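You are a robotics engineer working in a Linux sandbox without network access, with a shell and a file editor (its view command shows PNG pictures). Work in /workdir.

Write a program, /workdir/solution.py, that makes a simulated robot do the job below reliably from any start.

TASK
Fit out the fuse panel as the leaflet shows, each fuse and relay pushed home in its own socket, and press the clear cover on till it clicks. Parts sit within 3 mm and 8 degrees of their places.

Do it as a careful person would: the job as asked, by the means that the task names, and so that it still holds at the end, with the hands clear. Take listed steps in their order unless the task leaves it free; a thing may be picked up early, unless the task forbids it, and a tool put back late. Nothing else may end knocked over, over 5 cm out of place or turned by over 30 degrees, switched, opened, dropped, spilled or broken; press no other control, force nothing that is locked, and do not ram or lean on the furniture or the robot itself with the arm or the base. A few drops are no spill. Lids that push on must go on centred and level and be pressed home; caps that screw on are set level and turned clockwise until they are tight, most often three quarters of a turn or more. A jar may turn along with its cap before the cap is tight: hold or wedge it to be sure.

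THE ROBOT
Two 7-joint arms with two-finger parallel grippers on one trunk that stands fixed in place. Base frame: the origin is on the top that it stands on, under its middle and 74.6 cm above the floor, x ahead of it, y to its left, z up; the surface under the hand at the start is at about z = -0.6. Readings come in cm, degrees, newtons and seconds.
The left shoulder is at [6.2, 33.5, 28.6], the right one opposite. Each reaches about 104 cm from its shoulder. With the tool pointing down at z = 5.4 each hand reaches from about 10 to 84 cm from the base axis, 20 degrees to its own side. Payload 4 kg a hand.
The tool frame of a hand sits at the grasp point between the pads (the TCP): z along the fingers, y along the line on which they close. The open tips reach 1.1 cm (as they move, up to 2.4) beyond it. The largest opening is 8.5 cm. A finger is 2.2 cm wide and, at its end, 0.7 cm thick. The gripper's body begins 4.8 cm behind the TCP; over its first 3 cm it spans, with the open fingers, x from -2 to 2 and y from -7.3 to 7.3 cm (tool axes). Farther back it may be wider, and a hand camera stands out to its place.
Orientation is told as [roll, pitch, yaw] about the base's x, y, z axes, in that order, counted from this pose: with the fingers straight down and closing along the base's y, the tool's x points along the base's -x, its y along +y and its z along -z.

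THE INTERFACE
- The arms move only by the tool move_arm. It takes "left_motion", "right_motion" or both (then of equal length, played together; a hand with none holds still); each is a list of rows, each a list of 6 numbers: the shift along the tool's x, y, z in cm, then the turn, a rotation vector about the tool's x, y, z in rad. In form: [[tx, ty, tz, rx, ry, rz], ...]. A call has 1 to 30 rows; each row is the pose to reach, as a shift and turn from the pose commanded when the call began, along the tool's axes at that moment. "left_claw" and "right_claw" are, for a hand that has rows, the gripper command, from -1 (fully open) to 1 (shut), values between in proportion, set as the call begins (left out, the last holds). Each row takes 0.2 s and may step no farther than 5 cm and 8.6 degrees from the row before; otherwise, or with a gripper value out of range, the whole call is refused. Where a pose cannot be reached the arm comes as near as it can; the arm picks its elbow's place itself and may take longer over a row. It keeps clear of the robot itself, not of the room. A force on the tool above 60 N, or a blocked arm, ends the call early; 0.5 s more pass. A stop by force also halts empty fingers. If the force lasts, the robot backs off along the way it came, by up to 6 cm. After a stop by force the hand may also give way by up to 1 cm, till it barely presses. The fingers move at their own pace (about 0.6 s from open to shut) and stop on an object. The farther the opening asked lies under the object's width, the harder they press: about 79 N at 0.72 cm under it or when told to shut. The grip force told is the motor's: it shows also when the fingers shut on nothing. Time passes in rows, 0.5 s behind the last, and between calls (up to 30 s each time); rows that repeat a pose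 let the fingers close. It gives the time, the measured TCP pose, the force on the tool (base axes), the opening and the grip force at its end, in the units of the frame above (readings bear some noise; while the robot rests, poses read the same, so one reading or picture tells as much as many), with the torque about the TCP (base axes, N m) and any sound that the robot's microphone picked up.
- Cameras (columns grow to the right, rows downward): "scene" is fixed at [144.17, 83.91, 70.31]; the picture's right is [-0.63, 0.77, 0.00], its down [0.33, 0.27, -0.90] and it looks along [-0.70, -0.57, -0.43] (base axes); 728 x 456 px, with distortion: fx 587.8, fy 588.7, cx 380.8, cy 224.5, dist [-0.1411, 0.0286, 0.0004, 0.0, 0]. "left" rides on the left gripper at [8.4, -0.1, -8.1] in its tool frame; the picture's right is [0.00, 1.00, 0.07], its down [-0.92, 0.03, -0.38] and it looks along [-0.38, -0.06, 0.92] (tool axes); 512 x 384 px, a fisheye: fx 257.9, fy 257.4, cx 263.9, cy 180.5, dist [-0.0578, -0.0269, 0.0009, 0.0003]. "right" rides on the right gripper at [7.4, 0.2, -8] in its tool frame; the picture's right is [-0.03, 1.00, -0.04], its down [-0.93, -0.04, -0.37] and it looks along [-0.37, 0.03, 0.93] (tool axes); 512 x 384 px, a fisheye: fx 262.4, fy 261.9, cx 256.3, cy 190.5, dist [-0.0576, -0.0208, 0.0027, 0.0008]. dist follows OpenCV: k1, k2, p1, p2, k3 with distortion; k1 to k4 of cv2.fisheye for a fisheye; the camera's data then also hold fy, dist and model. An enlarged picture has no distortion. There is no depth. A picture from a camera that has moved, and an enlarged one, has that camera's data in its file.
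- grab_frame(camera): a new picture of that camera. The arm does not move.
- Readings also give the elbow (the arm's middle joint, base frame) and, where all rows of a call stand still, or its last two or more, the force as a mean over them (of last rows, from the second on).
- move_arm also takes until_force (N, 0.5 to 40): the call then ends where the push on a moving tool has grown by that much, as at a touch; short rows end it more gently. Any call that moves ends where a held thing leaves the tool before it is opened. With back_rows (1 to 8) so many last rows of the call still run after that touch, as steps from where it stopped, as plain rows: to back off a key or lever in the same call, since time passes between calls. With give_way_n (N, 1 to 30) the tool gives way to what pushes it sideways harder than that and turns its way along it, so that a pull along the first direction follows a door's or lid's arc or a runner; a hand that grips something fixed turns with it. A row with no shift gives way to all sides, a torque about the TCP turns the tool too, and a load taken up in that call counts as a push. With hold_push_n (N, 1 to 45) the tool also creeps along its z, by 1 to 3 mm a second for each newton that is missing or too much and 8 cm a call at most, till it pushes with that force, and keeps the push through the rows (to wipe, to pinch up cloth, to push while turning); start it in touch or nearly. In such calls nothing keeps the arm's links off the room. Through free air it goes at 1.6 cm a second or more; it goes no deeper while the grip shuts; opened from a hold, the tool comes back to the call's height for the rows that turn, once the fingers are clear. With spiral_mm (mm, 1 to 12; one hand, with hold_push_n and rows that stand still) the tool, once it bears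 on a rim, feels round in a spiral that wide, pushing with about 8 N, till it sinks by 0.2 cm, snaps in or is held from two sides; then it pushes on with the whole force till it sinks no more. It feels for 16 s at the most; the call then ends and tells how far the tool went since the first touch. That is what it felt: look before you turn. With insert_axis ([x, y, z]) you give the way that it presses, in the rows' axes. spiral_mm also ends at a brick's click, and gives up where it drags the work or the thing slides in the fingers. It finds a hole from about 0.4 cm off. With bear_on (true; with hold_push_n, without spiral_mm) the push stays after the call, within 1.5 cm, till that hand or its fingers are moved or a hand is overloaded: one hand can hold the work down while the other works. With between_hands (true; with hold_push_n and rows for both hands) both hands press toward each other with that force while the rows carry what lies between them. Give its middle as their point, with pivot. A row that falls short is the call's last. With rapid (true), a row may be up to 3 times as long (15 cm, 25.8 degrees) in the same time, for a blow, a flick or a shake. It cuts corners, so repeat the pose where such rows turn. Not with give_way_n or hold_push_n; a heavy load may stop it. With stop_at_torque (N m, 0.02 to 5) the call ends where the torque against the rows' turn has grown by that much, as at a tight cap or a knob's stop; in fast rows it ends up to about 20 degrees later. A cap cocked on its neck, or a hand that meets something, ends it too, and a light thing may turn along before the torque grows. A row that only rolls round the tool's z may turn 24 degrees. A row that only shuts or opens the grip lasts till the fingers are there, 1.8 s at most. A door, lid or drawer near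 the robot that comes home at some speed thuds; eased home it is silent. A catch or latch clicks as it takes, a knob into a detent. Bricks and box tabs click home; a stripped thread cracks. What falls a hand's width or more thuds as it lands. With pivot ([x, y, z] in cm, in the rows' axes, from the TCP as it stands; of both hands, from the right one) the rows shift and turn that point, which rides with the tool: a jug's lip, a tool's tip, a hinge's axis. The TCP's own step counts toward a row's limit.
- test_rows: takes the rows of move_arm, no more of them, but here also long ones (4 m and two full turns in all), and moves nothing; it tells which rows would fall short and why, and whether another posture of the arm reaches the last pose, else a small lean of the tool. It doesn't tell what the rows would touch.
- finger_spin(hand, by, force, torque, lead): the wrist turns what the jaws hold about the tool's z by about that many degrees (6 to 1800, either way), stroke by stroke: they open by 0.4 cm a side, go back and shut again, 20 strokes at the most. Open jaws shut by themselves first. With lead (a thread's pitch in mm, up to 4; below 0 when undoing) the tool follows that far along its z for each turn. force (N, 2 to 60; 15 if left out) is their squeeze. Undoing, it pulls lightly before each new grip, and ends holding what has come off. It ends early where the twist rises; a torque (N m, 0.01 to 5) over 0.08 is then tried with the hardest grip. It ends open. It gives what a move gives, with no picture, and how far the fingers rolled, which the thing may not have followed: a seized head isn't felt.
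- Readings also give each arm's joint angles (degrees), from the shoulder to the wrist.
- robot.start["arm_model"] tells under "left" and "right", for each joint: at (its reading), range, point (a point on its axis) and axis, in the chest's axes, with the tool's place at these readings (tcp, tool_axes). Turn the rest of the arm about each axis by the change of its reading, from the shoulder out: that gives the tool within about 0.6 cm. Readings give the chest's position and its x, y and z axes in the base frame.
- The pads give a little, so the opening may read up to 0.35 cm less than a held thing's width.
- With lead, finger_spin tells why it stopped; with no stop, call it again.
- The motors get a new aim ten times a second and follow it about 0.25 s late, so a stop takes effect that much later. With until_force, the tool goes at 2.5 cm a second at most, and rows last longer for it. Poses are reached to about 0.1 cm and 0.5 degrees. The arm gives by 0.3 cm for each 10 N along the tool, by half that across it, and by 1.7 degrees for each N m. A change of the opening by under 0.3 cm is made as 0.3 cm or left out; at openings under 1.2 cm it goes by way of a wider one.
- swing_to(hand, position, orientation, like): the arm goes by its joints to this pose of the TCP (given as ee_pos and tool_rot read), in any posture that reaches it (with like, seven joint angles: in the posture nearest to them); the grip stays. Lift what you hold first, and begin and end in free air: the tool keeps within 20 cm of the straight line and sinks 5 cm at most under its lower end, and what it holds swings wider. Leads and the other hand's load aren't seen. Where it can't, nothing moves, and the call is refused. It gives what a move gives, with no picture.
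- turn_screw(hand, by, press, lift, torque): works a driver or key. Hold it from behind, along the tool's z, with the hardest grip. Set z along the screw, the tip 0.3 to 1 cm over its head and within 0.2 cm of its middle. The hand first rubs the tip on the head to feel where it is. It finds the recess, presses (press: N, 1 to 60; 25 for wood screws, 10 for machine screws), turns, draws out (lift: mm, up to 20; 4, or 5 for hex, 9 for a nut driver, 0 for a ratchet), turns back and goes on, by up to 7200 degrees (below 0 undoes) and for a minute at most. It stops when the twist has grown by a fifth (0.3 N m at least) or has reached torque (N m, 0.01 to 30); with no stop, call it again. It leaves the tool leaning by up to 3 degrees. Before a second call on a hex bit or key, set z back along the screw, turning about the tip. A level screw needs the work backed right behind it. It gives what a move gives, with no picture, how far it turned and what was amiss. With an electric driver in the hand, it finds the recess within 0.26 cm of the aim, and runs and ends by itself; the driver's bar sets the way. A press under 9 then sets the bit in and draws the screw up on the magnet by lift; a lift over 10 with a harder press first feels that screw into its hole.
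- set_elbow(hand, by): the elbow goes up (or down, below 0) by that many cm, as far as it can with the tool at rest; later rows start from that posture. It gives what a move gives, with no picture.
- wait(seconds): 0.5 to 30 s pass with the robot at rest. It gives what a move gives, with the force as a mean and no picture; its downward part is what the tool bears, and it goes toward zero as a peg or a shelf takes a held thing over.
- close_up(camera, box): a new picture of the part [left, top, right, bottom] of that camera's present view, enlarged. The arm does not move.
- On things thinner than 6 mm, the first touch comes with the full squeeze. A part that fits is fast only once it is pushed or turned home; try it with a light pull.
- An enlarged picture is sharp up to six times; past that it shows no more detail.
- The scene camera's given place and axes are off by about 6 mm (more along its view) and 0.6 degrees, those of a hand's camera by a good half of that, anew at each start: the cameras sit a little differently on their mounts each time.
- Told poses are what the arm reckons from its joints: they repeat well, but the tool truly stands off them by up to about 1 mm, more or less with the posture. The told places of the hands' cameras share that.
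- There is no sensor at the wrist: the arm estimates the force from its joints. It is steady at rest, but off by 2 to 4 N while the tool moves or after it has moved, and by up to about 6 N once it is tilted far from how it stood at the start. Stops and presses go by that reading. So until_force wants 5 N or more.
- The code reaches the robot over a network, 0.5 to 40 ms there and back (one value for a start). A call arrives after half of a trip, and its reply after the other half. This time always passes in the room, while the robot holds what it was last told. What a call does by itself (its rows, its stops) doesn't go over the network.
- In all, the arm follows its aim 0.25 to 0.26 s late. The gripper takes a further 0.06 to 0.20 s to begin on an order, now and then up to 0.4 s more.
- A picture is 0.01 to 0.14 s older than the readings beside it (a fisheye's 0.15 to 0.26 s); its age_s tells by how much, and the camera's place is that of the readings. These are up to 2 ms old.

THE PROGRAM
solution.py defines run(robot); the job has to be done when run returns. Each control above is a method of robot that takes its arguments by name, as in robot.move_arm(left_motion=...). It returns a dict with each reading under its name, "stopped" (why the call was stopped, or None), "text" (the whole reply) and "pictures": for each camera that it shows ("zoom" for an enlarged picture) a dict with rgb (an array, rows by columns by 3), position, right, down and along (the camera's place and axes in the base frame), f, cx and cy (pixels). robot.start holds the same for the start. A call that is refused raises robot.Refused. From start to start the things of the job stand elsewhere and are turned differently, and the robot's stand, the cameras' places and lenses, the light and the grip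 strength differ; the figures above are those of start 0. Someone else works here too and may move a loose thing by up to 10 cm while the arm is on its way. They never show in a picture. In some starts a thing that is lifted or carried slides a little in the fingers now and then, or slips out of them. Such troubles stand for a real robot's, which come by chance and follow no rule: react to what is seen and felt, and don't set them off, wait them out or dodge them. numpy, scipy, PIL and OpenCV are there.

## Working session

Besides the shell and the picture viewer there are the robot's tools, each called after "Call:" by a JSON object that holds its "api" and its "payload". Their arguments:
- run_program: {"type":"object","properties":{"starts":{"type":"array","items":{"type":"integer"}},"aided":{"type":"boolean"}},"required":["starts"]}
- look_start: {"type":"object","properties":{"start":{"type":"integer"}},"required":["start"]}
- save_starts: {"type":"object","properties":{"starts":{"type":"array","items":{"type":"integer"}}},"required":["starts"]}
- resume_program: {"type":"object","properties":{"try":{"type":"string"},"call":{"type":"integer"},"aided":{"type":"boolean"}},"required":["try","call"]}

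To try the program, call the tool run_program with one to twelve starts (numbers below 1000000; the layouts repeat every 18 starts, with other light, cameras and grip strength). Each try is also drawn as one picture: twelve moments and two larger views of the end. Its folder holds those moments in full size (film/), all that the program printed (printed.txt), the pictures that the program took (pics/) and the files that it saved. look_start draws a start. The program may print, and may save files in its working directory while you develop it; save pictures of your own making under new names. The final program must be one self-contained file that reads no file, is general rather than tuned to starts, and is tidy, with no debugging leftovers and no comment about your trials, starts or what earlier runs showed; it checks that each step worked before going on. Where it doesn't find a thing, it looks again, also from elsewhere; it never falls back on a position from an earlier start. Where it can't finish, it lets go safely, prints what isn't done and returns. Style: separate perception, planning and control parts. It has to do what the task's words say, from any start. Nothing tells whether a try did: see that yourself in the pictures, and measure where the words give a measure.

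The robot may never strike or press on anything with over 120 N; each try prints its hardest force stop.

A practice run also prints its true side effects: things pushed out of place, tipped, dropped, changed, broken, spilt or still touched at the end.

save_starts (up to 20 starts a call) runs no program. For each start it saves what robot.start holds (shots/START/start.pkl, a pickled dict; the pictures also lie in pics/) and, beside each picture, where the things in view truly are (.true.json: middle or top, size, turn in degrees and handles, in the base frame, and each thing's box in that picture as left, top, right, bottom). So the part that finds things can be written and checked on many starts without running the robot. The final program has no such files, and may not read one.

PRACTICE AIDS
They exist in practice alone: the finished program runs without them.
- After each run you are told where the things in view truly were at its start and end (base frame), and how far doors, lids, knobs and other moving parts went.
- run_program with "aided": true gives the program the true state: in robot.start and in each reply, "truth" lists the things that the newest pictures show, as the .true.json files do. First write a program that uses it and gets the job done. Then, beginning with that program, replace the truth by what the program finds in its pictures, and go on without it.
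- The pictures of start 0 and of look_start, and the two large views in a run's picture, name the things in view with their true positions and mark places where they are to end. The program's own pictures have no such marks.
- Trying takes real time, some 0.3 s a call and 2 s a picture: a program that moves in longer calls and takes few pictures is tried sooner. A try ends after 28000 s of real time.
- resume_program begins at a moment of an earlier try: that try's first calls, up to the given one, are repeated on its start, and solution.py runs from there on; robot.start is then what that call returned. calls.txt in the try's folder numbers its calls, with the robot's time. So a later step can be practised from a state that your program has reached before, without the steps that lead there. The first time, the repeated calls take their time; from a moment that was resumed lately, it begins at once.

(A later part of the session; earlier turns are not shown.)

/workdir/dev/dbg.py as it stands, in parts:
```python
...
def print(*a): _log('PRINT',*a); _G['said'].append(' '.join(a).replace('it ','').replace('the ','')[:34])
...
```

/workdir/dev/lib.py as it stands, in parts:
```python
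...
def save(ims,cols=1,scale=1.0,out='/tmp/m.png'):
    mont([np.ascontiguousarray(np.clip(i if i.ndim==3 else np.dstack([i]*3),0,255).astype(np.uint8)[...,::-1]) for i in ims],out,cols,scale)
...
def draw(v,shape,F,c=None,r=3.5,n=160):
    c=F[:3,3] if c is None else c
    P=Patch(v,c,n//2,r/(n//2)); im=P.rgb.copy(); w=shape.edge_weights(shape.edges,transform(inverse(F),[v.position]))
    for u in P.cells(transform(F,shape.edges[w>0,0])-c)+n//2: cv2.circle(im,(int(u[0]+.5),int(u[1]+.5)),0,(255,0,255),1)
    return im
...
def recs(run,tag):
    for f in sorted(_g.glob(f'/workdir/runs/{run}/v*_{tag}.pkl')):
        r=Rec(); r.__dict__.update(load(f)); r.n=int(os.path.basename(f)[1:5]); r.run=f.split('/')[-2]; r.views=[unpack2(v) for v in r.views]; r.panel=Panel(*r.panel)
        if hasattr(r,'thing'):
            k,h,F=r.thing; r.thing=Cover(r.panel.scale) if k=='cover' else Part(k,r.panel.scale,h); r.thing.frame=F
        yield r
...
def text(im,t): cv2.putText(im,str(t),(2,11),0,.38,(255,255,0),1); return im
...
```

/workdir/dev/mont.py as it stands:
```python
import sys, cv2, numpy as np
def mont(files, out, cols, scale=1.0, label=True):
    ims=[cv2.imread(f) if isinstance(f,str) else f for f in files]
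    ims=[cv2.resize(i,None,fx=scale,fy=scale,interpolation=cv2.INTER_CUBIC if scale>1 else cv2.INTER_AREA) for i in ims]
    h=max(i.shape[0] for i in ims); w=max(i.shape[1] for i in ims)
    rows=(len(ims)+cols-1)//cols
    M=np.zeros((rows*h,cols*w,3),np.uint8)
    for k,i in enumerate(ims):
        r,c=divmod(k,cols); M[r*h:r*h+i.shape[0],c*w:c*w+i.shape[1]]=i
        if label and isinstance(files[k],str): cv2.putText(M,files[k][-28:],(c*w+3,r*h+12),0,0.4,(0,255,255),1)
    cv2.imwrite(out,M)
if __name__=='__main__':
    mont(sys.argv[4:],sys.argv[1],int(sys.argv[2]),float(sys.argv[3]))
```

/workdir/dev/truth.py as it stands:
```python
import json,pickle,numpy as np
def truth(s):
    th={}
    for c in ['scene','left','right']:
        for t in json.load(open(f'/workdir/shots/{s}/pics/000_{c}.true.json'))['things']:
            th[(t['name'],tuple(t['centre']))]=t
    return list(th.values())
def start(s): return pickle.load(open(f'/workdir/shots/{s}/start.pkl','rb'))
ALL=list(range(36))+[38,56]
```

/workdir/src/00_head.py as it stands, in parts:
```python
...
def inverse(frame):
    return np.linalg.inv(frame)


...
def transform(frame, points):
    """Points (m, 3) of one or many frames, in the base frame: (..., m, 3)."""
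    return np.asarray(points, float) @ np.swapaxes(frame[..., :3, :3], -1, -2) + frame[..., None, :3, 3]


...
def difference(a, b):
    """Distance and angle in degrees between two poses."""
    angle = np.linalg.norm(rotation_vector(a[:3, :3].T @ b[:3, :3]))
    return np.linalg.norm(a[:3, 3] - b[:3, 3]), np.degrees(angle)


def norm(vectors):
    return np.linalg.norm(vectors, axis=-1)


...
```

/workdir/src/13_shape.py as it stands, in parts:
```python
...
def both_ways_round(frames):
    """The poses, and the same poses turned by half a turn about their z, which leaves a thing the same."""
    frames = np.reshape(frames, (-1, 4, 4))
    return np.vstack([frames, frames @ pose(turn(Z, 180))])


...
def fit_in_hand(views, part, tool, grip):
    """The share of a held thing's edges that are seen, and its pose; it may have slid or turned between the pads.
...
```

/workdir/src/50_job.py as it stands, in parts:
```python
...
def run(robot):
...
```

```bash
cd /workdir && cat src/40_arm.py; cat dev/dbg.py; ls; ls tries 2>/dev/null | tail -20; ls runs 2>/dev/null | tail -20
```

```text
# ======================================================================================
# Control: one arm with its gripper and camera
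# ======================================================================================

FULL_OPENING = 8.5
TOUCH = 10


class Arm:
    def __init__(self, robot, side):
        self.robot, self.side = robot, side
        self.kinematics = Kinematics(robot.start, side)
        self.snapped = False
        self._read(robot.start)
        self.aim = self.tool
        self.start_view = View(robot.start["pictures"][side])
        self.told_camera = inverse(self.tool) @ self.start_view.told
        self.camera = Camera()
        self.load_balls = HAND_BALLS[:0]

    def _read(self, reply):
        self.tool = tool_pose(reply, self.side)
        self.joints = np.radians(reply[f"{self.side}_joint angles"])
        self.opening = reply[f"{self.side}_opening"]
        self.squeezing = reply[f"{self.side}_finger_force"] > 1.5
        self.force = np.array(reply[f"{self.side}_force"], float)
        self.stopped = reply.get("stopped")
        heard = " ".join(line for line in reply.get("text", "").split("\n") if "heard" in line)
        self.snapped |= "snap" in heard or "click" in heard

    @property
    def camera_place(self):
        return (self.told_camera @ self.camera.mount)[:3, 3]

    @property
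    def hand_balls(self):
        spread = 1 + 0.16 * max(self.opening - 3.5, 0) * np.outer([2, 2, 1, 1] + [0] * 6, [0, 1, 0, 0])
        return np.vstack([HAND_BALLS * spread, self.load_balls])

    def bulk(self):
        """Boxes for the arm as it stands."""
        rods, tool = arm_rods(self.kinematics, self.joints)
        return [Box.rod(*rod) for rod in rods] + [Box.between(tool, (-3, -5, -15), (8, 5, 1), 2.5)]

    def wait(self, seconds=0.5):
        self._read(self.robot.wait(seconds=seconds))

    def travel(self, tool, joints, boxes):
        """Goes round the boxes, by the joints, to a pose in a given posture."""
        route = plan_route(self.kinematics, self.joints, joints, boxes, self.hand_balls)
        if route is None:
            raise Trouble("no free way for the arm")
        stages = [stage for a, b in zip([self.joints] + route, route) for stage in swing_stages(self.kinematics, a, b)]
        for stage in stages[:-1]:
            self._swing(stage)
        self._swing(joints, tool)

    def _swing(self, joints, target=None, splits=3):
        """One swing or, if the robot finds no way for that, its two halves."""
        target = self.kinematics.forward(joints)[0] if target is None else target
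        angles = Rotation.from_matrix(target[:3, :3] @ TOOL_DOWN).as_euler("xyz", degrees=True)
        try:
            self._read(self.robot.swing_to(hand=self.side, position=target[:3, 3].tolist(),
                                           orientation=angles.tolist(), like=np.degrees(joints).tolist()))
        except self.robot.Refused as refusal:
            if not splits:
                raise Trouble(f"a swing was refused: {refusal}") from None
            self._swing((self.joints + joints) / 2, None, splits - 1)
            self._swing(joints, target, splits - 1)
        self._settle_aim(target)
        if not self.arrived:
            raise Trouble(f"a swing fell short: {self.stopped}")

    def _settle_aim(self, target):
        distance, degrees = difference(self.tool, target)
        self.arrived = not self.stopped and distance < 0.4 and degrees < 2.0
        self.aim = target if self.arrived else self.tool

    def move(self, target, opening=None, speed=15.0, rest=0, **options):
        """Goes straight to a pose at a speed in cm/s, then stands still for some rows."""
        step = inverse(self.aim) @ target
        row = np.r_[step[:3, 3], rotation_vector(step[:3, :3])]
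        count = int(np.clip(np.ceil(max(norm(row[:3]) * 5 / speed, norm(row[3:]) / 0.13)), 1, 30 - rest))
        options[f"{self.side}_motion"] = [(row * min(k / count, 1)).tolist() for k in range(1, count + rest + 1)]
        if opening is not None:
            options[f"{self.side}_claw"] = float(np.clip(1 - 2 * opening / FULL_OPENING, -1, 1))
        try:
            self._read(self.robot.move_arm(**options))
        except self.robot.Refused as refusal:
            raise Trouble(f"a move was refused: {refusal}") from None
        self._settle_aim(target)

    def rise(self):
        self.move(shifted(self.aim, LIFT * Z), speed=10)

    def take_up_aim(self):
        """Sets the motors' aim to where the tool stands, so that it no longer bears on anything."""
        self._swing(self.joints, self.tool, 0)

    def set_opening(self, opening):
        self.move(self.aim, opening)

    def press(self, goal, is_enough):
        """Goes down through a pose, step by step, till the height above it and the push are enough; then eases off.

        The arm yields sideways under the load, and would tip what it presses on; each step makes up for that.
        Tells at which height it has ended.
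        """
        self.stopped, free_force = None, self.force
        for _ in range(30):
            miss, force = (goal - self.tool)[:3, 3], self.force - free_force
            if self.stopped or is_enough(-miss[2], force[2]):
                break
            aim = shifted(self.aim, 0.7 * (miss + 0.02 * force * (force[2] > 5)) * [1, 1, 0] - 0.23 * Z)
            self.move(aim)
            self.aim = self.tool if self.stopped else aim
        height = (self.tool - goal)[2, 3]
        self.move(shifted(goal, height * Z), speed=8)
        return height

    def pixel(self, point):
        return self.start_view.project(point, self.tool @ self.told_camera @ self.camera.mount)

    def whole_view(self):
        return View(self.robot.grab_frame(camera=self.side)["pictures"][self.side], self.camera)

    def enlarge(self, low, high):
        low, high = (np.clip(corner, 0, self.start_view.size) for corner in (low, high))
        if (high - low).min() < 16:
            raise Trouble("the place is out of the camera's view")
        reply = self.robot.close_up(camera=self.side, box=[float(v) for v in (*low, *high)])
        return View(reply["pictures"]["zoom"], self.camera)

    def close_up(self, point, radius):
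        """An enlarged picture of a ball about a point."""
        pixels = self.pixel(point + radius * unit(grid(*[[-1, 0, 1]] * 3)))
        middle, half = (pixels.min(0) + pixels.max(0)) / 2, np.ptp(pixels, axis=0).max() / 2
        return self.enlarge(middle - half, middle + half)

    def wide_views(self):
        """Most of what the camera sees above the fingers, in two halves."""
        views = []
        for way in (-1, 1):
            corners = self.camera_place + np.array([(0.42, 0.8 * way, 1), (-0.48, -0.08 * way, 1)]) @ SIGHT_AXES.T
            pixels = self.pixel(transform(self.tool, corners))
            views.append(self.enlarge(pixels.min(0), pixels.max(0)))
        return views
_run=run; _G={'said':[]}; LIMIT=2000
def _log(*a):
    r=_G['r']; r.log.write('## '+' '.join(str(x) for x in a)+'\n'); r.log.flush()
def _true(thing,F):
    T=_G['r'].truth
    if not T or thing.kind=='cover': return ''
    c=transform(F,[[0,0,-thing.stroke/2]])[0]; t=min(T,key=lambda t:norm(c-t['centre']))
    return f"vs {t['name'].split()[0]} d{((t['centre']-c)@F[:3,:3]).round(2)} tilt {np.degrees(np.arccos(np.clip(F[2,2],-1,1))):.0f}/{t['tilt']}"
def _keep(tag,**d):
    d['views']=[pack(v) for v in d['views']]; p=_G['p'].panel; d['panel']=(p.centre,p.yaw,p.scale); d['truth']=_G['r'].truth
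    d['known']=[(t.kind,t.hue,t.frame,t in _G['p'].loose) for t in (*_G['p'].loose,*_G['p'].placed.values())]; d['joints']=[(a.side,a.joints) for a in _G['p'].arms]
    if 'thing' in d: d['thing']=(d['thing'].kind,d['thing'].hue,d['thing'].frame)
    pickle.dump(d,open(f"v{_G['r'].n:04d}_{tag}.pkl",'wb'))
def _wrap(cls,name,after):
    f=getattr(cls,name)
    def g(self,*a,**k):
        r=f(self,*a,**k); after(self,r,*a); return r
    setattr(cls,name,g)
def _spy(name):
    f=globals()[name]
    def g(*a,**k):
        r=f(*a,**k); _G['fit']=(r,a); return r
    globals()[name]=g
_spy('best_fit'); _spy('fit_in_hand')
def _noting(name,tag):
    f=getattr(Fitter,name)
    def g(self,*a):
        thing=a[0] if tag=='look' else self.held; ref=thing.frame if tag=='look' else self.arm.tool@inverse(self.grip); _G['fit']=None
        try: return f(self,*a)
        finally:
            if _G['fit']:
                (q,F),args=_G['fit']; F=min(both_ways_round(F),key=lambda w:difference(w,ref)[1]); D=inverse(ref)@F
                _log(tag,thing.kind,f'q{q:.2f} dtip{(transform(D,[thing.tip*Z])[0]-thing.tip*Z).round(2)} rot{np.degrees(rotation_vector(D[:3,:3])).round(1)}',_true(thing,F))
                _keep(tag,thing=thing,views=args[0],F=F,ref=ref,tool=self.arm.tool)
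    setattr(Fitter,name,g)
_noting('_look_again','look'); _noting('_check_grip','hand')
_wrap(Workplace,'__init__',lambda s,r,*a:_G.update(p=s))
_wrap(Workplace,'inspect',lambda s,r,t,*a:(_log('inspect',t.kind,f'q{t.quality:.2f}',len(r),t.centre.round(1),_true(t,t.frame),round(t.horn_evidence,2)),_keep('inspect',thing=t,views=r,F=t.frame)))
_ft=find_things
def find_things(views,kinds,panel,solids,on_panel=False,region=None):
    r=_ft(views,kinds,panel,solids,on_panel,region)
    if not on_panel: _keep('survey',views=views,kinds=kinds,region=region and region.frame[:3,3])
    if len(kinds)==1: _log('found',[(t.centre.round(1).tolist(),round(float(t.quality),2)) for t in r])
    return r
def _stock(s,r):
    _log('stock',len(s.loose),s.panel.centre.round(2),round(np.degrees(s.panel.yaw),2),round(s.panel.scale,3),round(s.panel.bench,2),' '.join(s.labels).replace(' A',''))
    p=s.panel; pickle.dump(dict(panel=(p.centre,p.yaw,p.scale),labels=s.labels,racks=[(b.frame,b.half) for b in s.fixtures[len(p.boxes()):-1]],loose=[(t.kind,t.hue,t.frame,t.quality) for t in s.loose]),open('stock.pkl','wb'))
    if len(s.loose)!=17: _G['said'].append(f'STOCK {len(s.loose)}')
_wrap(Workplace,'take_stock',_stock)
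_wrap(Workplace,'_calibrate',lambda s,r:_log('calibrated',s.panel.centre.round(2),round(s.panel.scale,3),np.round(s.felt_heights,2)))  # _feel_panel
_wrap(Fitter,'insert',lambda s,r,i,t:_log('inserted',i,s.place.placed[i].kind))
def _pin(s,r,socket,push):
    t=s.held; V=s._views_of(t); F=s.arm.tool@inverse(s.grip)
    _log('pushin',t.kind,r,t.tip_in(socket).round(2),push,_true(t,F))
    if r: _keep('in',thing=t,views=V,F=F,socket=socket,tool=s.arm.tool)
_wrap(Fitter,'_push_in',_pin)
_wrap(Arm,'_read',lambda s,r,*a:_G.update(F=_G.get('F',[])[-3:]+[s.force[2]]))
_wrap(Arm,'press',lambda s,r,*a:_log('press',round(r,2),max(_G['F']),s.snapped))
_wrap(Fitter,'plan',lambda s,r,t,*k:_log('plan',t.kind,t.centre.round(1),*((r.arm.side,'insert' if r.inserting else 'relocate','xyz'[abs(r.grip[:3,1]).argmax()],f'tilt {np.degrees(np.arccos(min(1,-(t.frame@r.grip)[2,2]))):.0f} skew {difference(r.skew,np.eye(4))[1]:.0f} cost {r.cost:.0f}') if r else ('NONE',))))
_print=print
def print(*a): _log('PRINT',*a); _G['said'].append(' '.join(a).replace('it ','').replace('the ','')[:34])
def run(robot):
    import time,traceback; np.set_printoptions(suppress=True)
    _G['r']=r=Recorder(robot)
    try: _run(r)
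    except TimeoutError: print('TIMEOUT')
    except Exception: _print(traceback.format_exc()[-600:])
    _print(f'sim {r.time:.0f} cpu {time.process_time():.0f} refused {r.refusals}','; '.join(f'{k} x{v}' for k,v in collections.Counter(_G['said']).items())[:420])
dev
pics
runs
shots
solution.py
src
start0
028_start106
034_start100
034_start106
034_start214
034_start215
034_start232
034_start237
035_start400
035_start401
035_start402
035_start403
035_start404
035_start405
035_start406
035_start408
035_start409
035_start410
035_start411
036_start404
036_start406
```

```bash
cd /workdir && ls runs/036_start406 | head -80 | tr '\n' ' '; echo; grep -n '^##' runs/036_start406/log.txt 2>/dev/null | sed -n 1,200p | cut -c1-190 | tail -n 95
```

```text
calls.txt film film.png log.txt pics printed.txt solution.py stock.pkl v0069_survey.pkl v0079_inspect.pkl v0085_inspect.pkl v0091_inspect.pkl v0097_inspect.pkl v0107_inspect.pkl v0115_inspect.pkl v0118_look.pkl v0123_hand.pkl v0137_survey.pkl v0145_survey.pkl v0181_survey.pkl v0190_inspect.pkl v0193_look.pkl v0198_hand.pkl v0206_look.pkl v0211_hand.pkl v0214_hand.pkl v0226_in.pkl v0244_look.pkl v0259_inspect.pkl v0267_survey.pkl v0270_look.pkl v0275_hand.pkl v0278_hand.pkl v0290_in.pkl v0309_look.pkl v0314_hand.pkl v0323_look.pkl v0328_hand.pkl v0332_hand.pkl v0344_in.pkl v0365_look.pkl v0370_hand.pkl v0374_hand.pkl v0386_in.pkl v0405_look.pkl v0410_hand.pkl v0418_look.pkl v0423_hand.pkl v0426_hand.pkl v0436_in.pkl v0453_look.pkl v0458_hand.pkl v0467_look.pkl v0472_hand.pkl v0476_hand.pkl v0486_in.pkl v0503_look.pkl v0508_hand.pkl v0517_look.pkl v0522_hand.pkl v0526_hand.pkl v0536_in.pkl v0553_look.pkl v0558_hand.pkl v0568_look.pkl v0573_hand.pkl v0576_hand.pkl v0587_in.pkl v0604_look.pkl v0609_hand.pkl v0617_look.pkl v0622_hand.pkl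 v0626_hand.pkl v0636_in.pkl v0653_look.pkl v0658_hand.pkl v0666_look.pkl v0671_hand.pkl v0674_hand.pkl v0684_in.pkl 
513:## hand 30 A q0.97 dtip[ 0.   -0.03  0.02] rot[ 0.1  0.  -0.1] vs thirty d[-0.09 -0.02  0.08] tilt 0/0
524:## press -0.09 11.3 False
525:## pushin 30 A True [-0.14 -0.02 -0.67] 10 vs thirty d[-0.04  0.01  0.07] tilt 0/2
528:## inserted 2 30 A
540:## press -0.02 16.1 True
542:## plan 30 A [59.3 16.3 -0.5] left relocate y tilt 0 skew 0 cost 5
545:## look 30 A q0.69 dtip[-0.   -0.08 -0.02] rot[-0.2  0.   0. ] vs thirty d[ 0.02 -0.09  0.02] tilt 90/90
550:## hand 30 A q0.93 dtip[ 0.01  0.   -0.02] rot[ 0.  -0.1 -0. ] vs thirty d[-0.   -0.08  0.02] tilt 90/90
556:## plan 30 A [53.5 11.1 -0.5] left insert y tilt 55 skew 0 cost 22
559:## look 30 A q0.74 dtip[ 0.    0.04 -0.01] rot[-0.2 -0.   0. ] vs thirty d[ 0.02 -0.05 -0.1 ] tilt 90/90
564:## hand 30 A q0.89 dtip[ 0.01 -0.01 -0.02] rot[-0.1 -0.1 -0. ] vs thirty d[-0.04  0.01 -0.06] tilt 90/90
568:## hand 30 A q0.96 dtip[-0.01  0.01  0.03] rot[ 0.1 -0.   0. ] vs thirty d[ 0.1   0.06 -0.02] tilt 0/0
578:## press -0.05 12.1 False
579:## pushin 30 A True [-0.02 -0.04 -0.64] 10 vs thirty d[0.05 0.04 0.04] tilt 0/1
582:## inserted 6 30 A
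594:## press -0.0 16.7 True
596:## plan 30 A [70.4 20.5 -0.5] left relocate y tilt 0 skew 0 cost 5
599:## look 30 A q0.75 dtip[ 0.   -0.04 -0.01] rot[-0.5 -0.  -0. ] vs thirty d[ 0.02 -0.08 -0.06] tilt 90/90
604:## hand 30 A q0.93 dtip[-0.01 -0.02  0.01] rot[-0.  -0.1  0. ] vs thirty d[ 0.   -0.07 -0.05] tilt 90/90
610:## plan 30 A [70.2 15.7 -0.5] left insert y tilt 45 skew 0 cost 23
613:## look 30 A q0.78 dtip[ 0.    0.1  -0.02] rot[-0.1 -0.   0. ] vs thirty d[ 0.02  0.01 -0.12] tilt 90/90
618:## hand 30 A q0.93 dtip[-0.    0.03 -0.02] rot[ 0.1  0.  -0. ] vs thirty d[ 0.03 -0.01 -0.02] tilt 90/90
621:## hand 30 A q0.97 dtip[-0.01 -0.01  0.01] rot[ 0.   0.1 -0. ] vs thirty d[-0.03 -0.04  0.05] tilt 0/0
631:## press -0.05 7.0 False
632:## pushin 30 A True [-0.02 -0.01 -0.64] 10 vs thirty d[-0.07 -0.1   0.04] tilt 0/1
635:## inserted 10 30 A
648:## press -0.02 18.8 True
650:## plan 40 A [88.3 33.5 -0.5] left relocate z tilt 20 skew 0 cost 27
653:## look 40 A q0.80 dtip[0.   0.02 0.03] rot[-0.  0.  0.] vs forty d[0.02 0.01 0.15] tilt 90/90
658:## hand 40 A q0.97 dtip[-0.01 -0.   -0.02] rot[-0.2 -0.1  0. ] vs forty d[0.02 0.02 0.19] tilt 90/90
664:## plan 40 A [70.2 15.7 -0.5] left insert y tilt 45 skew 0 cost 22
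668:## look 40 A q0.78 dtip[ 0.    0.01 -0.05] rot[ 0. -0.  0.] vs forty d[ 0.02  0.09 -0.02] tilt 90/90
673:## hand 40 A q0.96 dtip[ 0.01 -0.03 -0.02] rot[-0.1  0.  -0. ] vs forty d[ 0.04  0.05 -0.04] tilt 90/90
677:## hand 40 A q0.98 dtip[0.   0.03 0.01] rot[ 0.1  0.  -0. ] vs forty d[-0.08 -0.04  0.08] tilt 0/0
687:## press -0.08 8.4 False
688:## pushin 40 A True [-0.01  0.01 -0.67] 10 vs forty d[-0.03 -0.03  0.06] tilt 0/1
691:## inserted 4 40 A
702:## press 0.02 13.4 True
704:## plan 40 A [80.4 62.3 -0.5] left relocate y tilt 20 skew 0 cost 9
707:## look 40 A q0.79 dtip[ 0.   -0.03  0.03] rot[-0.3 -0.  -0. ] vs forty d[ 0.02 -0.11  0.01] tilt 90/90
712:## hand 40 A q0.93 dtip[ 0.01 -0.02 -0.02] rot[-0.  -0.1  0. ] vs forty d[-0.07 -0.1   0.05] tilt 90/90
718:## plan 40 A [67.9 24.  -0.5] left insert y tilt 50 skew 0 cost 24
722:## look 40 A q0.77 dtip[ 0.    0.   -0.08] rot[-0.1 -0.  -0. ] vs forty d[ 0.02 -0.02 -0.08] tilt 90/90
727:## hand 40 A q0.90 dtip[-0.01  0.03  0.07] rot[ 0.  -0.1 -0. ] vs forty d[ 0.04 -0.04 -0.04] tilt 90/90
730:## hand 40 A q0.96 dtip[ 0.01 -0.02 -0.15] rot[ 0.1  0.1 -0.1] vs forty d[-0.24 -0.05 -0.02] tilt 0/2
739:## press 0.52 13.1 False
741:## pushin 40 A False [ 0.02 -0.03 -0.06] 10 vs forty d[-0.28 -0.    0.01] tilt 0/3
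752:## press -0.06 10.5 False
753:## pushin 40 A True [-0.08 -0.02 -0.66] 10 vs forty d[-0.18  0.01  0.06] tilt 0/1
756:## inserted 7 40 A
767:## press -0.01 13.8 True
769:## plan 50 A [58.8 52.4 -0.5] left relocate y tilt 0 skew 0 cost 5
772:## look 50 A q0.69 dtip[ 0.    0.03 -0.05] rot[-0. -0.  0.] vs fifty d[0.02 0.04 0.04] tilt 90/90
777:## hand 50 A q0.88 dtip[-0.01  0.01  0.  ] rot[-0. -0.  0.] vs fifty d[0.08 0.05 0.04] tilt 90/90
783:## plan 50 A [61.3 54.5 -0.5] left insert y tilt 45 skew 0 cost 23
787:## look 50 A q0.75 dtip[0.   0.11 0.01] rot[ 0.2 -0.  -0. ] vs fifty d[ 0.02 -0.04 -0.02] tilt 90/90
792:## hand 50 A q0.92 dtip[ 0.01  0.02 -0.06] rot[ 0. -0. -0.] vs fifty d[-0.02  0.   -0.02] tilt 90/90
797:## hand 50 A q0.97 dtip[-0.   -0.02  0.  ] rot[ 0.2  0.1 -0. ] vs fifty d[ 0.01 -0.01  0.04] tilt 0/0
807:## press -0.09 7.9 False
808:## pushin 50 A True [-0.09 -0.01 -0.69] 10 vs fifty d[-0.01 -0.05  0.08] tilt 0/1
811:## inserted 0 50 A
824:## press -0.04 20.5 True
826:## plan 50 A [62.6 64.7 -0.5] left relocate y tilt 0 skew 0 cost 8
829:## look 50 A q0.72 dtip[ 0.   -0.    0.02] rot[-0.3 -0.   0. ] vs fifty d[ 0.02 -0.05  0.08] tilt 90/90
834:## hand 50 A q0.97 dtip[-0.01 -0.03 -0.01] rot[ 0.  -0.1  0. ] vs fifty d[0.03 0.02 0.05] tilt 90/90
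840:## plan 50 A [58.9 62.9 -0.5] left insert y tilt 50 skew 0 cost 23
843:## look 50 A q0.74 dtip[ 0.    0.1  -0.07] rot[-0.1 -0.  -0. ] vs fifty d[ 0.02 -0.03 -0.08] tilt 90/90
848:## hand 50 A q0.94 dtip[0.   0.02 0.01] rot[-0.  -0.1  0. ] vs fifty d[ 0.06 -0.03 -0.11] tilt 90/90
851:## hand 50 A q0.98 dtip[-0.   -0.02  0.03] rot[ 0.1 -0.  -0. ] vs fifty d[-0.04 -0.07 -0.02] tilt 0/0
862:## press -0.03 9.9 False
863:## pushin 50 A True [-0.13 -0.02 -0.64] 10 vs fifty d[ 0.02 -0.01  0.03] tilt 0/1
866:## inserted 9 50 A
877:## press -0.01 13.8 True
879:## plan 60 A [55.6 46.7 -0.5] left relocate y tilt 0 skew 0 cost 4
882:## look 60 A q0.74 dtip[ 0.   -0.02  0.01] rot[ 0.7 -0.   0. ] vs sixty d[ 0.02  0.04 -0.13] tilt 90/90
887:## hand 60 A q0.95 dtip[ 0.01  0.   -0.03] rot[ 0.  -0.1  0. ] vs sixty d[-0.02  0.   -0.11] tilt 90/90
894:## plan 60 A [65.  21.4 -0.5] left insert y tilt 50 skew 0 cost 23
897:## look 60 A q0.75 dtip[ 0.    0.02 -0.03] rot[ 0.1 -0.   0. ] vs sixty d[ 0.02 -0.01 -0.11] tilt 90/90
902:## hand 60 A q0.93 dtip[ 0.    0.02 -0.04] rot[-0.  -0.1 -0. ] vs sixty d[ 0.06  0.03 -0.06] tilt 90/90
905:## hand 60 A q0.95 dtip[-0.   -0.    0.03] rot[ 0. -0. -0.] vs sixty d[-0.08 -0.06 -0.02] tilt 0/0
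916:## press -0.04 11.6 False
917:## pushin 60 A True [-0.16  0.01 -0.63] 10 vs sixty d[-0.02 -0.1   0.02] tilt 0/2
920:## inserted 3 60 A
933:## press -0.01 20.0 True
935:## plan 60 A [36.9 37.1 -0.5] left relocate y tilt 15 skew 0 cost 8
938:## look 60 A q0.62 dtip[ 0.    0.02 -0.02] rot[-0.3 -0.  -0. ] vs sixty d[ 0.02 -0.04  0.04] tilt 90/90
943:## hand 60 A q0.87 dtip[-0.01  0.01 -0.  ] rot[-0.  0.  0.] vs sixty d[0.06 0.01 0.12] tilt 90/90
950:## plan 60 A [59.3 16.3 -0.5] left insert y tilt 50 skew 0 cost 25
954:## look 60 A q0.75 dtip[ 0.    0.01 -0.01] rot[-0.1 -0.   0. ] vs sixty d[ 0.02  0.02 -0.  ] tilt 90/90
959:## hand 60 A q0.95 dtip[ 0.02  0.03 -0.09] rot[-0.  -0.1  0. ] vs sixty d[-0.02  0.03  0.01] tilt 90/90
963:## hand 60 A q0.94 dtip[-0.02 -0.01  0.02] rot[-0.   0.1 -0. ] vs sixty d[-0.16 -0.02 -0.02] tilt 0/4
975:## press -0.07 14.2 False
976:## pushin 60 A True [ 0.03 -0.01 -0.65] 10 vs sixty d[-0.12 -0.04  0.65] tilt 0/5
979:## inserted 11 60 A
990:## press -0.59 2.6 False
```

```bash
cd /workdir && cat dev/lib.py; sed -n '/^def fit_in_hand/,/^def [a-z_]*(/p' src/13_shape.py; sed -n '/^class Part/,/^class Cover/p' src/13_shape.py
```

```text
import glob as _g, sys, pickle, json, time, os
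sys.path.insert(0,'/workdir/dev')
for _f in sorted(_g.glob('/workdir/src/*.py')): exec(compile(open(_f).read(),_f,'exec'))
from truth import truth, start, ALL
from mont import mont
np.set_printoptions(precision=3,suppress=True,linewidth=200)
def load(f): return pickle.load(open(f,'rb'))
def save(ims,cols=1,scale=1.0,out='/tmp/m.png'):
    mont([np.ascontiguousarray(np.clip(i if i.ndim==3 else np.dstack([i]*3),0,255).astype(np.uint8)[...,::-1]) for i in ims],out,cols,scale)
if os.path.exists('/tmp/m.png'): os.remove('/tmp/m.png')
def unpack(d):
    v=View.__new__(View); v.__dict__.update(d); v.rgb=cv2.imdecode(d['rgb'],1); return v
def data(s):
    D=load(sorted(_g.glob(f'/workdir/runs/*_start{s}/data.pkl'))[-1]); D['views']=[(t,c,unpack(v),a) for t,c,v,a in D['views']]; return D
SETS=[18,1,20,3,4,5,6,7,8,27,10,15,16]
def caldata(s):
    D=data(s); p,m=load(f'/workdir/dev/cal_{s}.pkl'); p=Panel(*p); C={c:Camera() for c in m}
    for t,c,v,a in D['views']: v.camera=C[c]; C[c].mount=m[c]; v.arms=a; v.tag=t
    for c in C: C[c].palette=Palette([x[2] for x in D['views'] if x[0]=='cal' and x[1]==c],p)
    return p,[x[2] for x in D['views']]
KIND=dict(twenty='20 A',thirty='30 A',forty='40 A',fifty='50 A',sixty='60 A',pump='pump',fan='fan',horn='horn')
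def kind_of(t): return KIND[t['name'].split()[0]]
def draw(v,shape,F,c=None,r=3.5,n=160):
    c=F[:3,3] if c is None else c
    P=Patch(v,c,n//2,r/(n//2)); im=P.rgb.copy(); w=shape.edge_weights(shape.edges,transform(inverse(F),[v.position]))
    for u in P.cells(transform(F,shape.edges[w>0,0])-c)+n//2: cv2.circle(im,(int(u[0]+.5),int(u[1]+.5)),0,(255,0,255),1)
    return im
def versus(shape,F,t):
    c=transform(F,[[0,0,-shape.stroke/2]])[0]; tilt=np.degrees(np.arccos(np.clip(F[2,2],-1,1)))
    return c-t['centre'],tilt-t['tilt']
def unpack2(d):
    v=View.__new__(View); v.__dict__.update(d); v.rgb=cv2.imdecode(d['rgb'],1); v.camera=Camera(); v.camera.mount=d['camera'][0]
    v.camera.palette=Palette.__new__(Palette); v.camera.palette.__dict__.update(d['camera'][1]); return v
class Rec: pass
def recs(run,tag):
    for f in sorted(_g.glob(f'/workdir/runs/{run}/v*_{tag}.pkl')):
        r=Rec(); r.__dict__.update(load(f)); r.n=int(os.path.basename(f)[1:5]); r.run=f.split('/')[-2]; r.views=[unpack2(v) for v in r.views]; r.panel=Panel(*r.panel)
        if hasattr(r,'thing'):
            k,h,F=r.thing; r.thing=Cover(r.panel.scale) if k=='cover' else Part(k,r.panel.scale,h); r.thing.frame=F
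        yield r
def rec(run,tag,n): return next(r for r in recs(run,tag) if r.n>=n)
def text(im,t): cv2.putText(im,str(t),(2,11),0,.38,(255,255,0),1); return im
class FakeRobot:
    def __init__(s,n): s.start=start(n)
def mk(k,h,F,scale):
    t=Cover(scale) if k=='cover' else Part(k,scale,h); t.frame=F; t.quality=.7; return t
def world(run,n=None):
    """The workplace as known after stock taking, or at the first record from call n on."""
    s=int(run.split('start')[1]); w=Workplace(FakeRobot(s if s in ALL else s%18)); S=load(f'/workdir/runs/{run}/stock.pkl'); r=rec(run,'survey',0); w.views=r.views
    p=w.panel=Panel(*S['panel']); w.labels=S['labels']; w.loose=[mk(k,h,F,p.scale) for k,h,F,q in S['loose']]
    w.floor=[Box.between(np.eye(4),(-200,-200,-20),(200,200,p.bench+.05))]; w._map_fixtures(r.views,w.loose)
    if n:
        r=rec(run,'*',n); w.loose=[mk(k,h,F,p.scale) for k,h,F,l in r.known if l]
        w.placed={min(range(17),key=lambda i:norm(p.socket(i)[:2,3]-F[:2,3])):mk(k,h,F,p.scale) for k,h,F,l in r.known if not l}
    A={a.side:a for a in w.arms}; w.arms=[A[side] for side,j in r.joints]
    for side,j in r.joints: A[side].joints=j; A[side].tool=A[side].aim=A[side].kinematics.forward(j)[0]
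    w.arm=w.arms[0]; return w
def topmap(w,centre=None,half=60,cell=.25):
    p=w.panel; c=p.centre if centre is None else centre; s=np.arange(-half,half,cell); G=sheet(pose(position=[c[0],c[1],p.bench]),s,-s); M=[]
    for v in w.views:
        o,m=v.sample(v.rgb,G); o=o.astype(np.float32); o[~m]=np.nan; M.append(o)
    import warnings; warnings.simplefilter('ignore')
    im=np.nan_to_num(np.nanmedian(M,0))
    for h,c in ((.5,(255,0,0)),(6,(255,160,0)),(12,(255,255,0)),(23,(0,0,255))):
        m=gaps(w.fixtures+w.stand,np.concatenate([G+h*Z,0*G[...,:1]],-1))<0; im[m&~ndimage.binary_erosion(m)]=c
    return im
def fit_in_hand(views, part, tool, grip):
    """The share of a held thing's edges that are seen, and its pose; it may have slid or turned between the pads.

    A turn, or a shift along the line of sight, hardly shows, so it is believed only where nothing else fits.
    """
    frame, closing = tool @ inverse(grip), tool[:3, 1]
    across = unit(np.cross(closing, frame[:3, 3] - views[0].position))
    axes = np.stack([across, closing, np.cross(across, closing)], -1)

    def best(shifts, turns_deg, freedom):
        fits = [refine(views, part, pose(turn(closing, degrees) @ frame[:3, :3], frame[:3, 3] + shift * across), freedom, axes)
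                for shift, degrees in grid(shifts, turns_deg)]
        return max(fits, key=lambda fit: fit[1] - np.dot(difference(fit[0], frame), (0.06, 0.002)))[::-1]

    shifts = [0] if part.kind == "cover" else [0, -0.45, 0.45]
    straight = best(shifts, [0], (0.3, 0.03, 0.02, 0.3, 0.3, 0.3))
    return straight if straight[0] > 0.5 else best(shifts, (0, -14, 14), (0.3, 0.03, 0.2, 0.3, 5, 0.3))
class Part(Thing):
    """A fuse or relay; x runs across its flat pins."""
    radius, cell = 3.0, 0.13

    def __init__(self, kind, scale, hue):
        if kind in FUSES:
            half, pins, pin_half, pin_length = (0.45, 1.46, 1.075), grid([0], [-0.815, 0.815]), 0.41, 1.27
        else:
            half, pins, pin_half, pin_length = (1.2, 1.4, 1.25), grid([-0.71, 0.71], [-0.75, 0.75]), 0.32, 1.11
        half = np.multiply(half, scale)
        self.pins, self.pin_half, self.stroke = pins * scale, pin_half * scale, pin_length * scale
        self.tip = -half[2] - self.stroke
        self.pin_spots = np.array([(x, y, z) for x, y in self.pins for z in spread(self.tip, -half[2], 0.4)])
        flat, on_edge = pose(turn(Y, -90), half[0] * Z), pose(turn(X, 90), half[1] * Z)
        on_top, on_pins = pose(turn(X, 180), half[2] * Z), pose(position=-self.tip * Z)
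        self.rests, self.odd_rests = ([flat], [on_edge, on_top]) if kind in FUSES else ([flat, on_edge], [on_top, on_pins])
        super().__init__(kind, half, 0.12 if kind in FUSES else 0.16, hue)

    def other_edges(self, spacing):
        edges = []
        for x, y in self.pins:
            edges += [((x, y + way * self.pin_half, z), Z, 0 * Z, 0 * Z)
                      for way in (1, -1) for z in spread(self.tip + 0.15, -self.half[2] - 0.05, spacing)]
            edges += [((x, y + t, self.tip), Y, 0 * Z, 0 * Z) for t in spread(-0.2, 0.2, spacing)]
        return np.array(edges)

    def boxes(self, frame):
        reach = np.abs(self.pins).max(0) + [0.05, self.pin_half]
        return [Box(frame, self.half), Box.between(frame, (*-reach, self.tip), (*reach, 0))]


class Cover(Thing):
```

```bash
cd /workdir && ls -d runs/*/ | wc -l; ls runs/*/v*_in.pkl | cut -d/ -f2 | sort | uniq -c | tr '\n' ';'
cat > dev/t80.py <<'E'
from lib import *
rows=[];ims=[]
for r in recs(sys.argv[1],'in'):
    t=r.thing
    if t.kind=='cover' or not r.truth: continue
    grip=inverse(r.F)@r.tool
    q,F=fit_in_hand(r.views,t,r.tool,grip)
    F=min(both_ways_round(F),key=lambda w:difference(w,r.F)[1])
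    c=transform(r.F,[[0,0,-t.stroke/2]])[0]; T=min(r.truth,key=lambda x:norm(c-x['centre']))
    d=(T['centre']-c)@r.F[:3,:3]; m=(F[:3,3]-r.F[:3,3])@r.F[:3,:3]
    rows.append((q,m[2],d[2],norm(m)))
    if abs(m[2])>0.15 or abs(d[2])>0.2 or q<0.5:
        print(r.run,r.n,t.kind,f'q{q:.2f} seen',m.round(2),'true',d.round(2),T['tilt'])
        ims.append(text(draw(r.views[0],t,F,n=200),f'{r.run[-3:]} {r.n}'))
rows=np.array(rows); print(len(rows),np.percentile(rows,[0,5,50,95,100],axis=0))
if ims: save(ims[:24],6)
E
cd dev && time python t80.py '03[3-6]_*'
```

```text
128
     17 024_start0;      1 024_start15;     17 024_start20;     17 024_start24;     17 024_start29;     17 024_start3;     15 024_start30;     17 024_start4;     17 024_start5;     17 024_start9;      2 025_start15;     17 025_start19;     17 025_start21;     17 025_start25;     17 025_start26;     17 025_start28;     17 025_start30;     17 025_start31;     17 025_start32;     17 025_start33;     17 025_start34;     11 025_start35;     17 026_start15;     17 026_start35;     17 026_start40;     17 026_start51;     17 026_start53;     17 026_start69;      8 028_start106;     17 034_start100;     17 034_start106;     17 034_start214;     17 034_start215;     17 034_start232;     17 034_start237;      9 036_start404;     16 036_start406;034_start100 917 30 A q0.82 seen [-0.06 -0.01  0.45] true [0.09 0.11 0.03] 0
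034_start100 1256 50 A q0.89 seen [-0.18 -0.01  0.47] true [-0.01 -0.11  0.03] 0
034_start100 1345 60 A q0.92 seen [ 0.14 -0.   -0.29] true [0.03 0.04 0.08] 0
034_start100 1445 60 A q0.87 seen [ 0.14 -0.01 -0.31] true [-0.04 -0.01  0.08] 2
034_start106 235 fan q0.77 seen [0.13 0.03 0.41] true [ 0.09  0.08 -0.12] 1
034_start106 712 40 A q0.71 seen [-0.13 -0.    0.48] true [ 0.   -0.11  0.04] 0
034_start106 813 50 A q0.69 seen [-0.14  0.    0.57] true [-0.04 -0.15  0.04] 0
034_start106 911 60 A q0.72 seen [-0.17 -0.03  0.53] true [-0.09 -0.01  0.03] 0
034_start106 967 60 A q0.71 seen [-0.06 -0.02  0.43] true [-0.1  -0.09  0.05] 0
034_start214 804 30 A q0.79 seen [ 0.03  0.01 -0.35] true [ 0.02  0.02 -0.  ] 0
034_start214 948 30 A q0.79 seen [ 0.05  0.02 -0.44] true [0.04 0.03 0.07] 0
034_start214 1062 40 A q0.82 seen [-0.15 -0.01  0.45] true [ 0.08 -0.02 -0.02] 0
034_start214 1397 40 A q0.83 seen [-0.13 -0.02  0.51] true [-0.06  0.   -0.05] 2
034_start214 1442 50 A q0.82 seen [ 0.09  0.03 -0.4 ] true [ 0.02 -0.05  0.05] 0
034_start214 1602 60 A q0.77 seen [ 0.05  0.01 -0.46] true [ 0.02 -0.02  0.11] 0
034_start215 523 30 A q0.85 seen [0.11 0.02 0.49] true [ 0.08 -0.05 -0.03] 1
034_start215 909 60 A q0.87 seen [-0.13  0.04  0.48] true [-0.09 -0.06 -0.01] 1
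034_start215 951 60 A q0.83 seen [ 0.08 -0.03 -0.35] true [-0.03  0.02  0.01] 1
034_start232 749 40 A q0.82 seen [ 0.11  0.01 -0.41] true [ 0.05 -0.05  0.05] 0
034_start232 797 50 A q0.79 seen [-0.1   0.    0.46] true [ 0.03 -0.06  0.06] 0
034_start232 854 50 A q0.88 seen [-0.14 -0.02  0.59] true [ 0.04 -0.11  0.07] 0
034_start237 300 fan q0.73 seen [-0.1  -0.    0.43] true [ 0.09 -0.02 -0.65] 3
034_start237 350 horn q0.75 seen [-0.08 -0.02  0.43] true [0.07 0.04 0.05] 0
034_start237 827 50 A q0.88 seen [-0.11 -0.04  0.45] true [-0.04  0.05  0.08] 0
034_start237 881 60 A q0.75 seen [-0.13 -0.01  0.5 ] true [ 0.01 -0.   -0.05] 1
036_start404 232 pump q0.84 seen [-0.02  0.03  0.06] true [0.08 0.19 0.35] 1
036_start404 321 fan q0.87 seen [-0.   -0.   -0.01] true [-0.01  0.13  0.22] 1
036_start404 1088 20 A q0.89 seen [-0.    0.   -0.01] true [0.2  0.18 0.24] 0
036_start404 1243 20 A q0.85 seen [-0.01  0.   -0.02] true [0.03 0.17 0.24] 0
036_start404 1497 30 A q0.85 seen [-0.01 -0.   -0.02] true [0.06 0.17 0.33] 0
036_start404 1602 30 A q0.81 seen [-0.03  0.04  0.02] true [0.07 0.1  0.27] 1
036_start406 226 pump q0.83 seen [ 0.    0.02 -0.12] true [-0.03 -0.09  0.25] 0
036_start406 290 fan q0.86 seen [-0.09 -0.    0.46] true [0.09 0.01 0.17] 2
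036_start406 942 60 A q0.81 seen [ 0.07 -0.02 -0.38] true [-0.02 -0.1   0.02] 2
036_start406 996 60 A q0.85 seen [ 0.09  0.01 -0.42] true [-0.12 -0.04  0.65] 5
121 [[ 0.68  -0.456 -0.647  0.008]
 [ 0.716 -0.354 -0.064  0.012]
 [ 0.838  0.005  0.03   0.043]
 [ 0.929  0.478  0.244  0.504]
 [ 0.948  0.587  0.65   0.604]]
real	0m6.635s
user	0m9.293s
sys	0m0.377s
```

```bash
cd /workdir && sed -n '/^class Cover/,/^def /p' src/13_shape.py; grep -n '^##' runs/036_start406/log.txt | sed -n '200,260p' | cut -c1-170; ls runs/036_start406/v1*_survey.pkl; cat dev/rec.py
```

```text
class Cover(Thing):
    """The clear cover. Its body is the handle, which runs along y."""
    radius, cell = 13.5, 0.2

    def __init__(self, scale):
        half, self.shell = np.multiply((0.69, 3.0, 0.85), scale), np.multiply((7.32, 10.12, 1.95), scale)
        self.tip, self.stroke = -half[2] - 2 * self.shell[2], LEDGE_DEPTH * scale
        self.pin_spots = np.zeros((0, 3))
        self.rests = [pose(position=-self.tip * Z)]
        super().__init__("cover", half, 0.3)

    def other_edges(self, spacing):
        return box_edges((self.tip + self.shell[2]) * Z, self.shell, 3 * spacing)

    def boxes(self, frame):
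        return [Box(frame, self.half), Box(frame @ pose(position=(self.tip + self.shell[2]) * Z), self.shell)]


def edge_channels(rgb):
990:## press -0.59 2.6 False
992:## PRINT 60 A: it does not stand in its socket
995:## found []
996:## found [([61.2, 35.8, 3.9], 0.71), ([61.4, 30.5, 4.5], 0.45)]
999:## found []
1000:## found [([61.2, 35.8, 3.9], 0.71), ([60.5, 29.6, 4.9], 0.48)]
1010:## found []
1011:## found [([60.8, 29.8, 3.5], 0.42), ([61.1, 35.8, 3.9], 0.73)]
1012:## PRINT 60 A: it is nowhere to be seen
1022:## found []
1023:## found [([61.2, 35.9, 4.0], 0.7)]
1024:## PRINT 60 A: it is nowhere to be seen
1034:## found []
1035:## found [([61.2, 35.9, 4.0], 0.67), ([60.7, 29.8, 3.4], 0.38)]
1036:## PRINT 60 A: it is nowhere to be seen
1046:## found []
1047:## found [([61.2, 35.9, 3.9], 0.71)]
1048:## PRINT 60 A: it is nowhere to be seen
1058:## found []
1059:## found [([61.2, 35.8, 3.9], 0.72)]
1060:## PRINT 60 A: it is nowhere to be seen
1070:## found []
1071:## found [([60.7, 29.8, 3.4], 0.38), ([61.2, 35.8, 4.0], 0.72)]
1072:## PRINT 60 A: it is nowhere to be seen
1075:## PRINT TIMEOUT
runs/036_start406/v1017_survey.pkl
runs/036_start406/v1025_survey.pkl
runs/036_start406/v1061_survey.pkl
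runs/036_start406/v1097_survey.pkl
runs/036_start406/v1133_survey.pkl
runs/036_start406/v1169_survey.pkl
runs/036_start406/v1205_survey.pkl
runs/036_start406/v1241_survey.pkl

import pickle, zlib
class Recorder:
    def __init__(self, robot):
        self.r=robot; self.start=robot.start; self.Refused=robot.Refused; self.n=0; self.log=open('log.txt','w'); self.truth=robot.start.get('truth'); self.time=0; self.refusals=0
    def __getattr__(self,name):
        def call(**kw):
            if self.time>LIMIT: raise TimeoutError
            try: rep=getattr(self.r,name)(**kw)
            except self.Refused as e:
                self.log.write(f'REFUSED {name} {e} { {k:(v if isinstance(v,str) else np.round(v,1).tolist()) for k,v in kw.items() if not k.endswith("motion")} }\n'); self.refusals+=1; raise
            self.n+=1; self.time=rep.get('time',self.time); self.last=rep
            if rep.get('truth'): self.truth=rep['truth']
            side=kw.get('hand') or ('left' if 'left_motion' in kw else 'right' if 'right_motion' in kw else None)
            if side:
                extra=[l for l in rep['text'].split('\n') if not l.startswith(('left_','right_','chest','time','left joints','right joints','stops so far'))]
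                opt={k:(np.round(v,2).tolist() if not isinstance(v,str) else v) for k,v in kw.items() if not k.endswith('motion') and k not in('hand','orientation','insert_axis')}
                self.log.write(f"{self.n} t={self.time} {name} {side} {opt} -> {rep[side+'_ee_pos']} {rep[side+'_tool_rot']} F{rep[side+'_force']} op {rep[side+'_opening']} {rep[side+'_finger_force']} q{np.round(rep[side+'_joint angles']).astype(int).tolist()} {extra}\n"); self.log.flush()
            return rep
        return call
def pack(v):
    d=dict(v.__dict__); d['rgb']=cv2.imencode('.jpg',v.rgb,[cv2.IMWRITE_JPEG_QUALITY,97,cv2.IMWRITE_JPEG_SAMPLING_FACTOR,cv2.IMWRITE_JPEG_SAMPLING_FACTOR_444])[1]; d['camera']=(v.camera.mount,dict(v.camera.palette.__dict__)); return d
```

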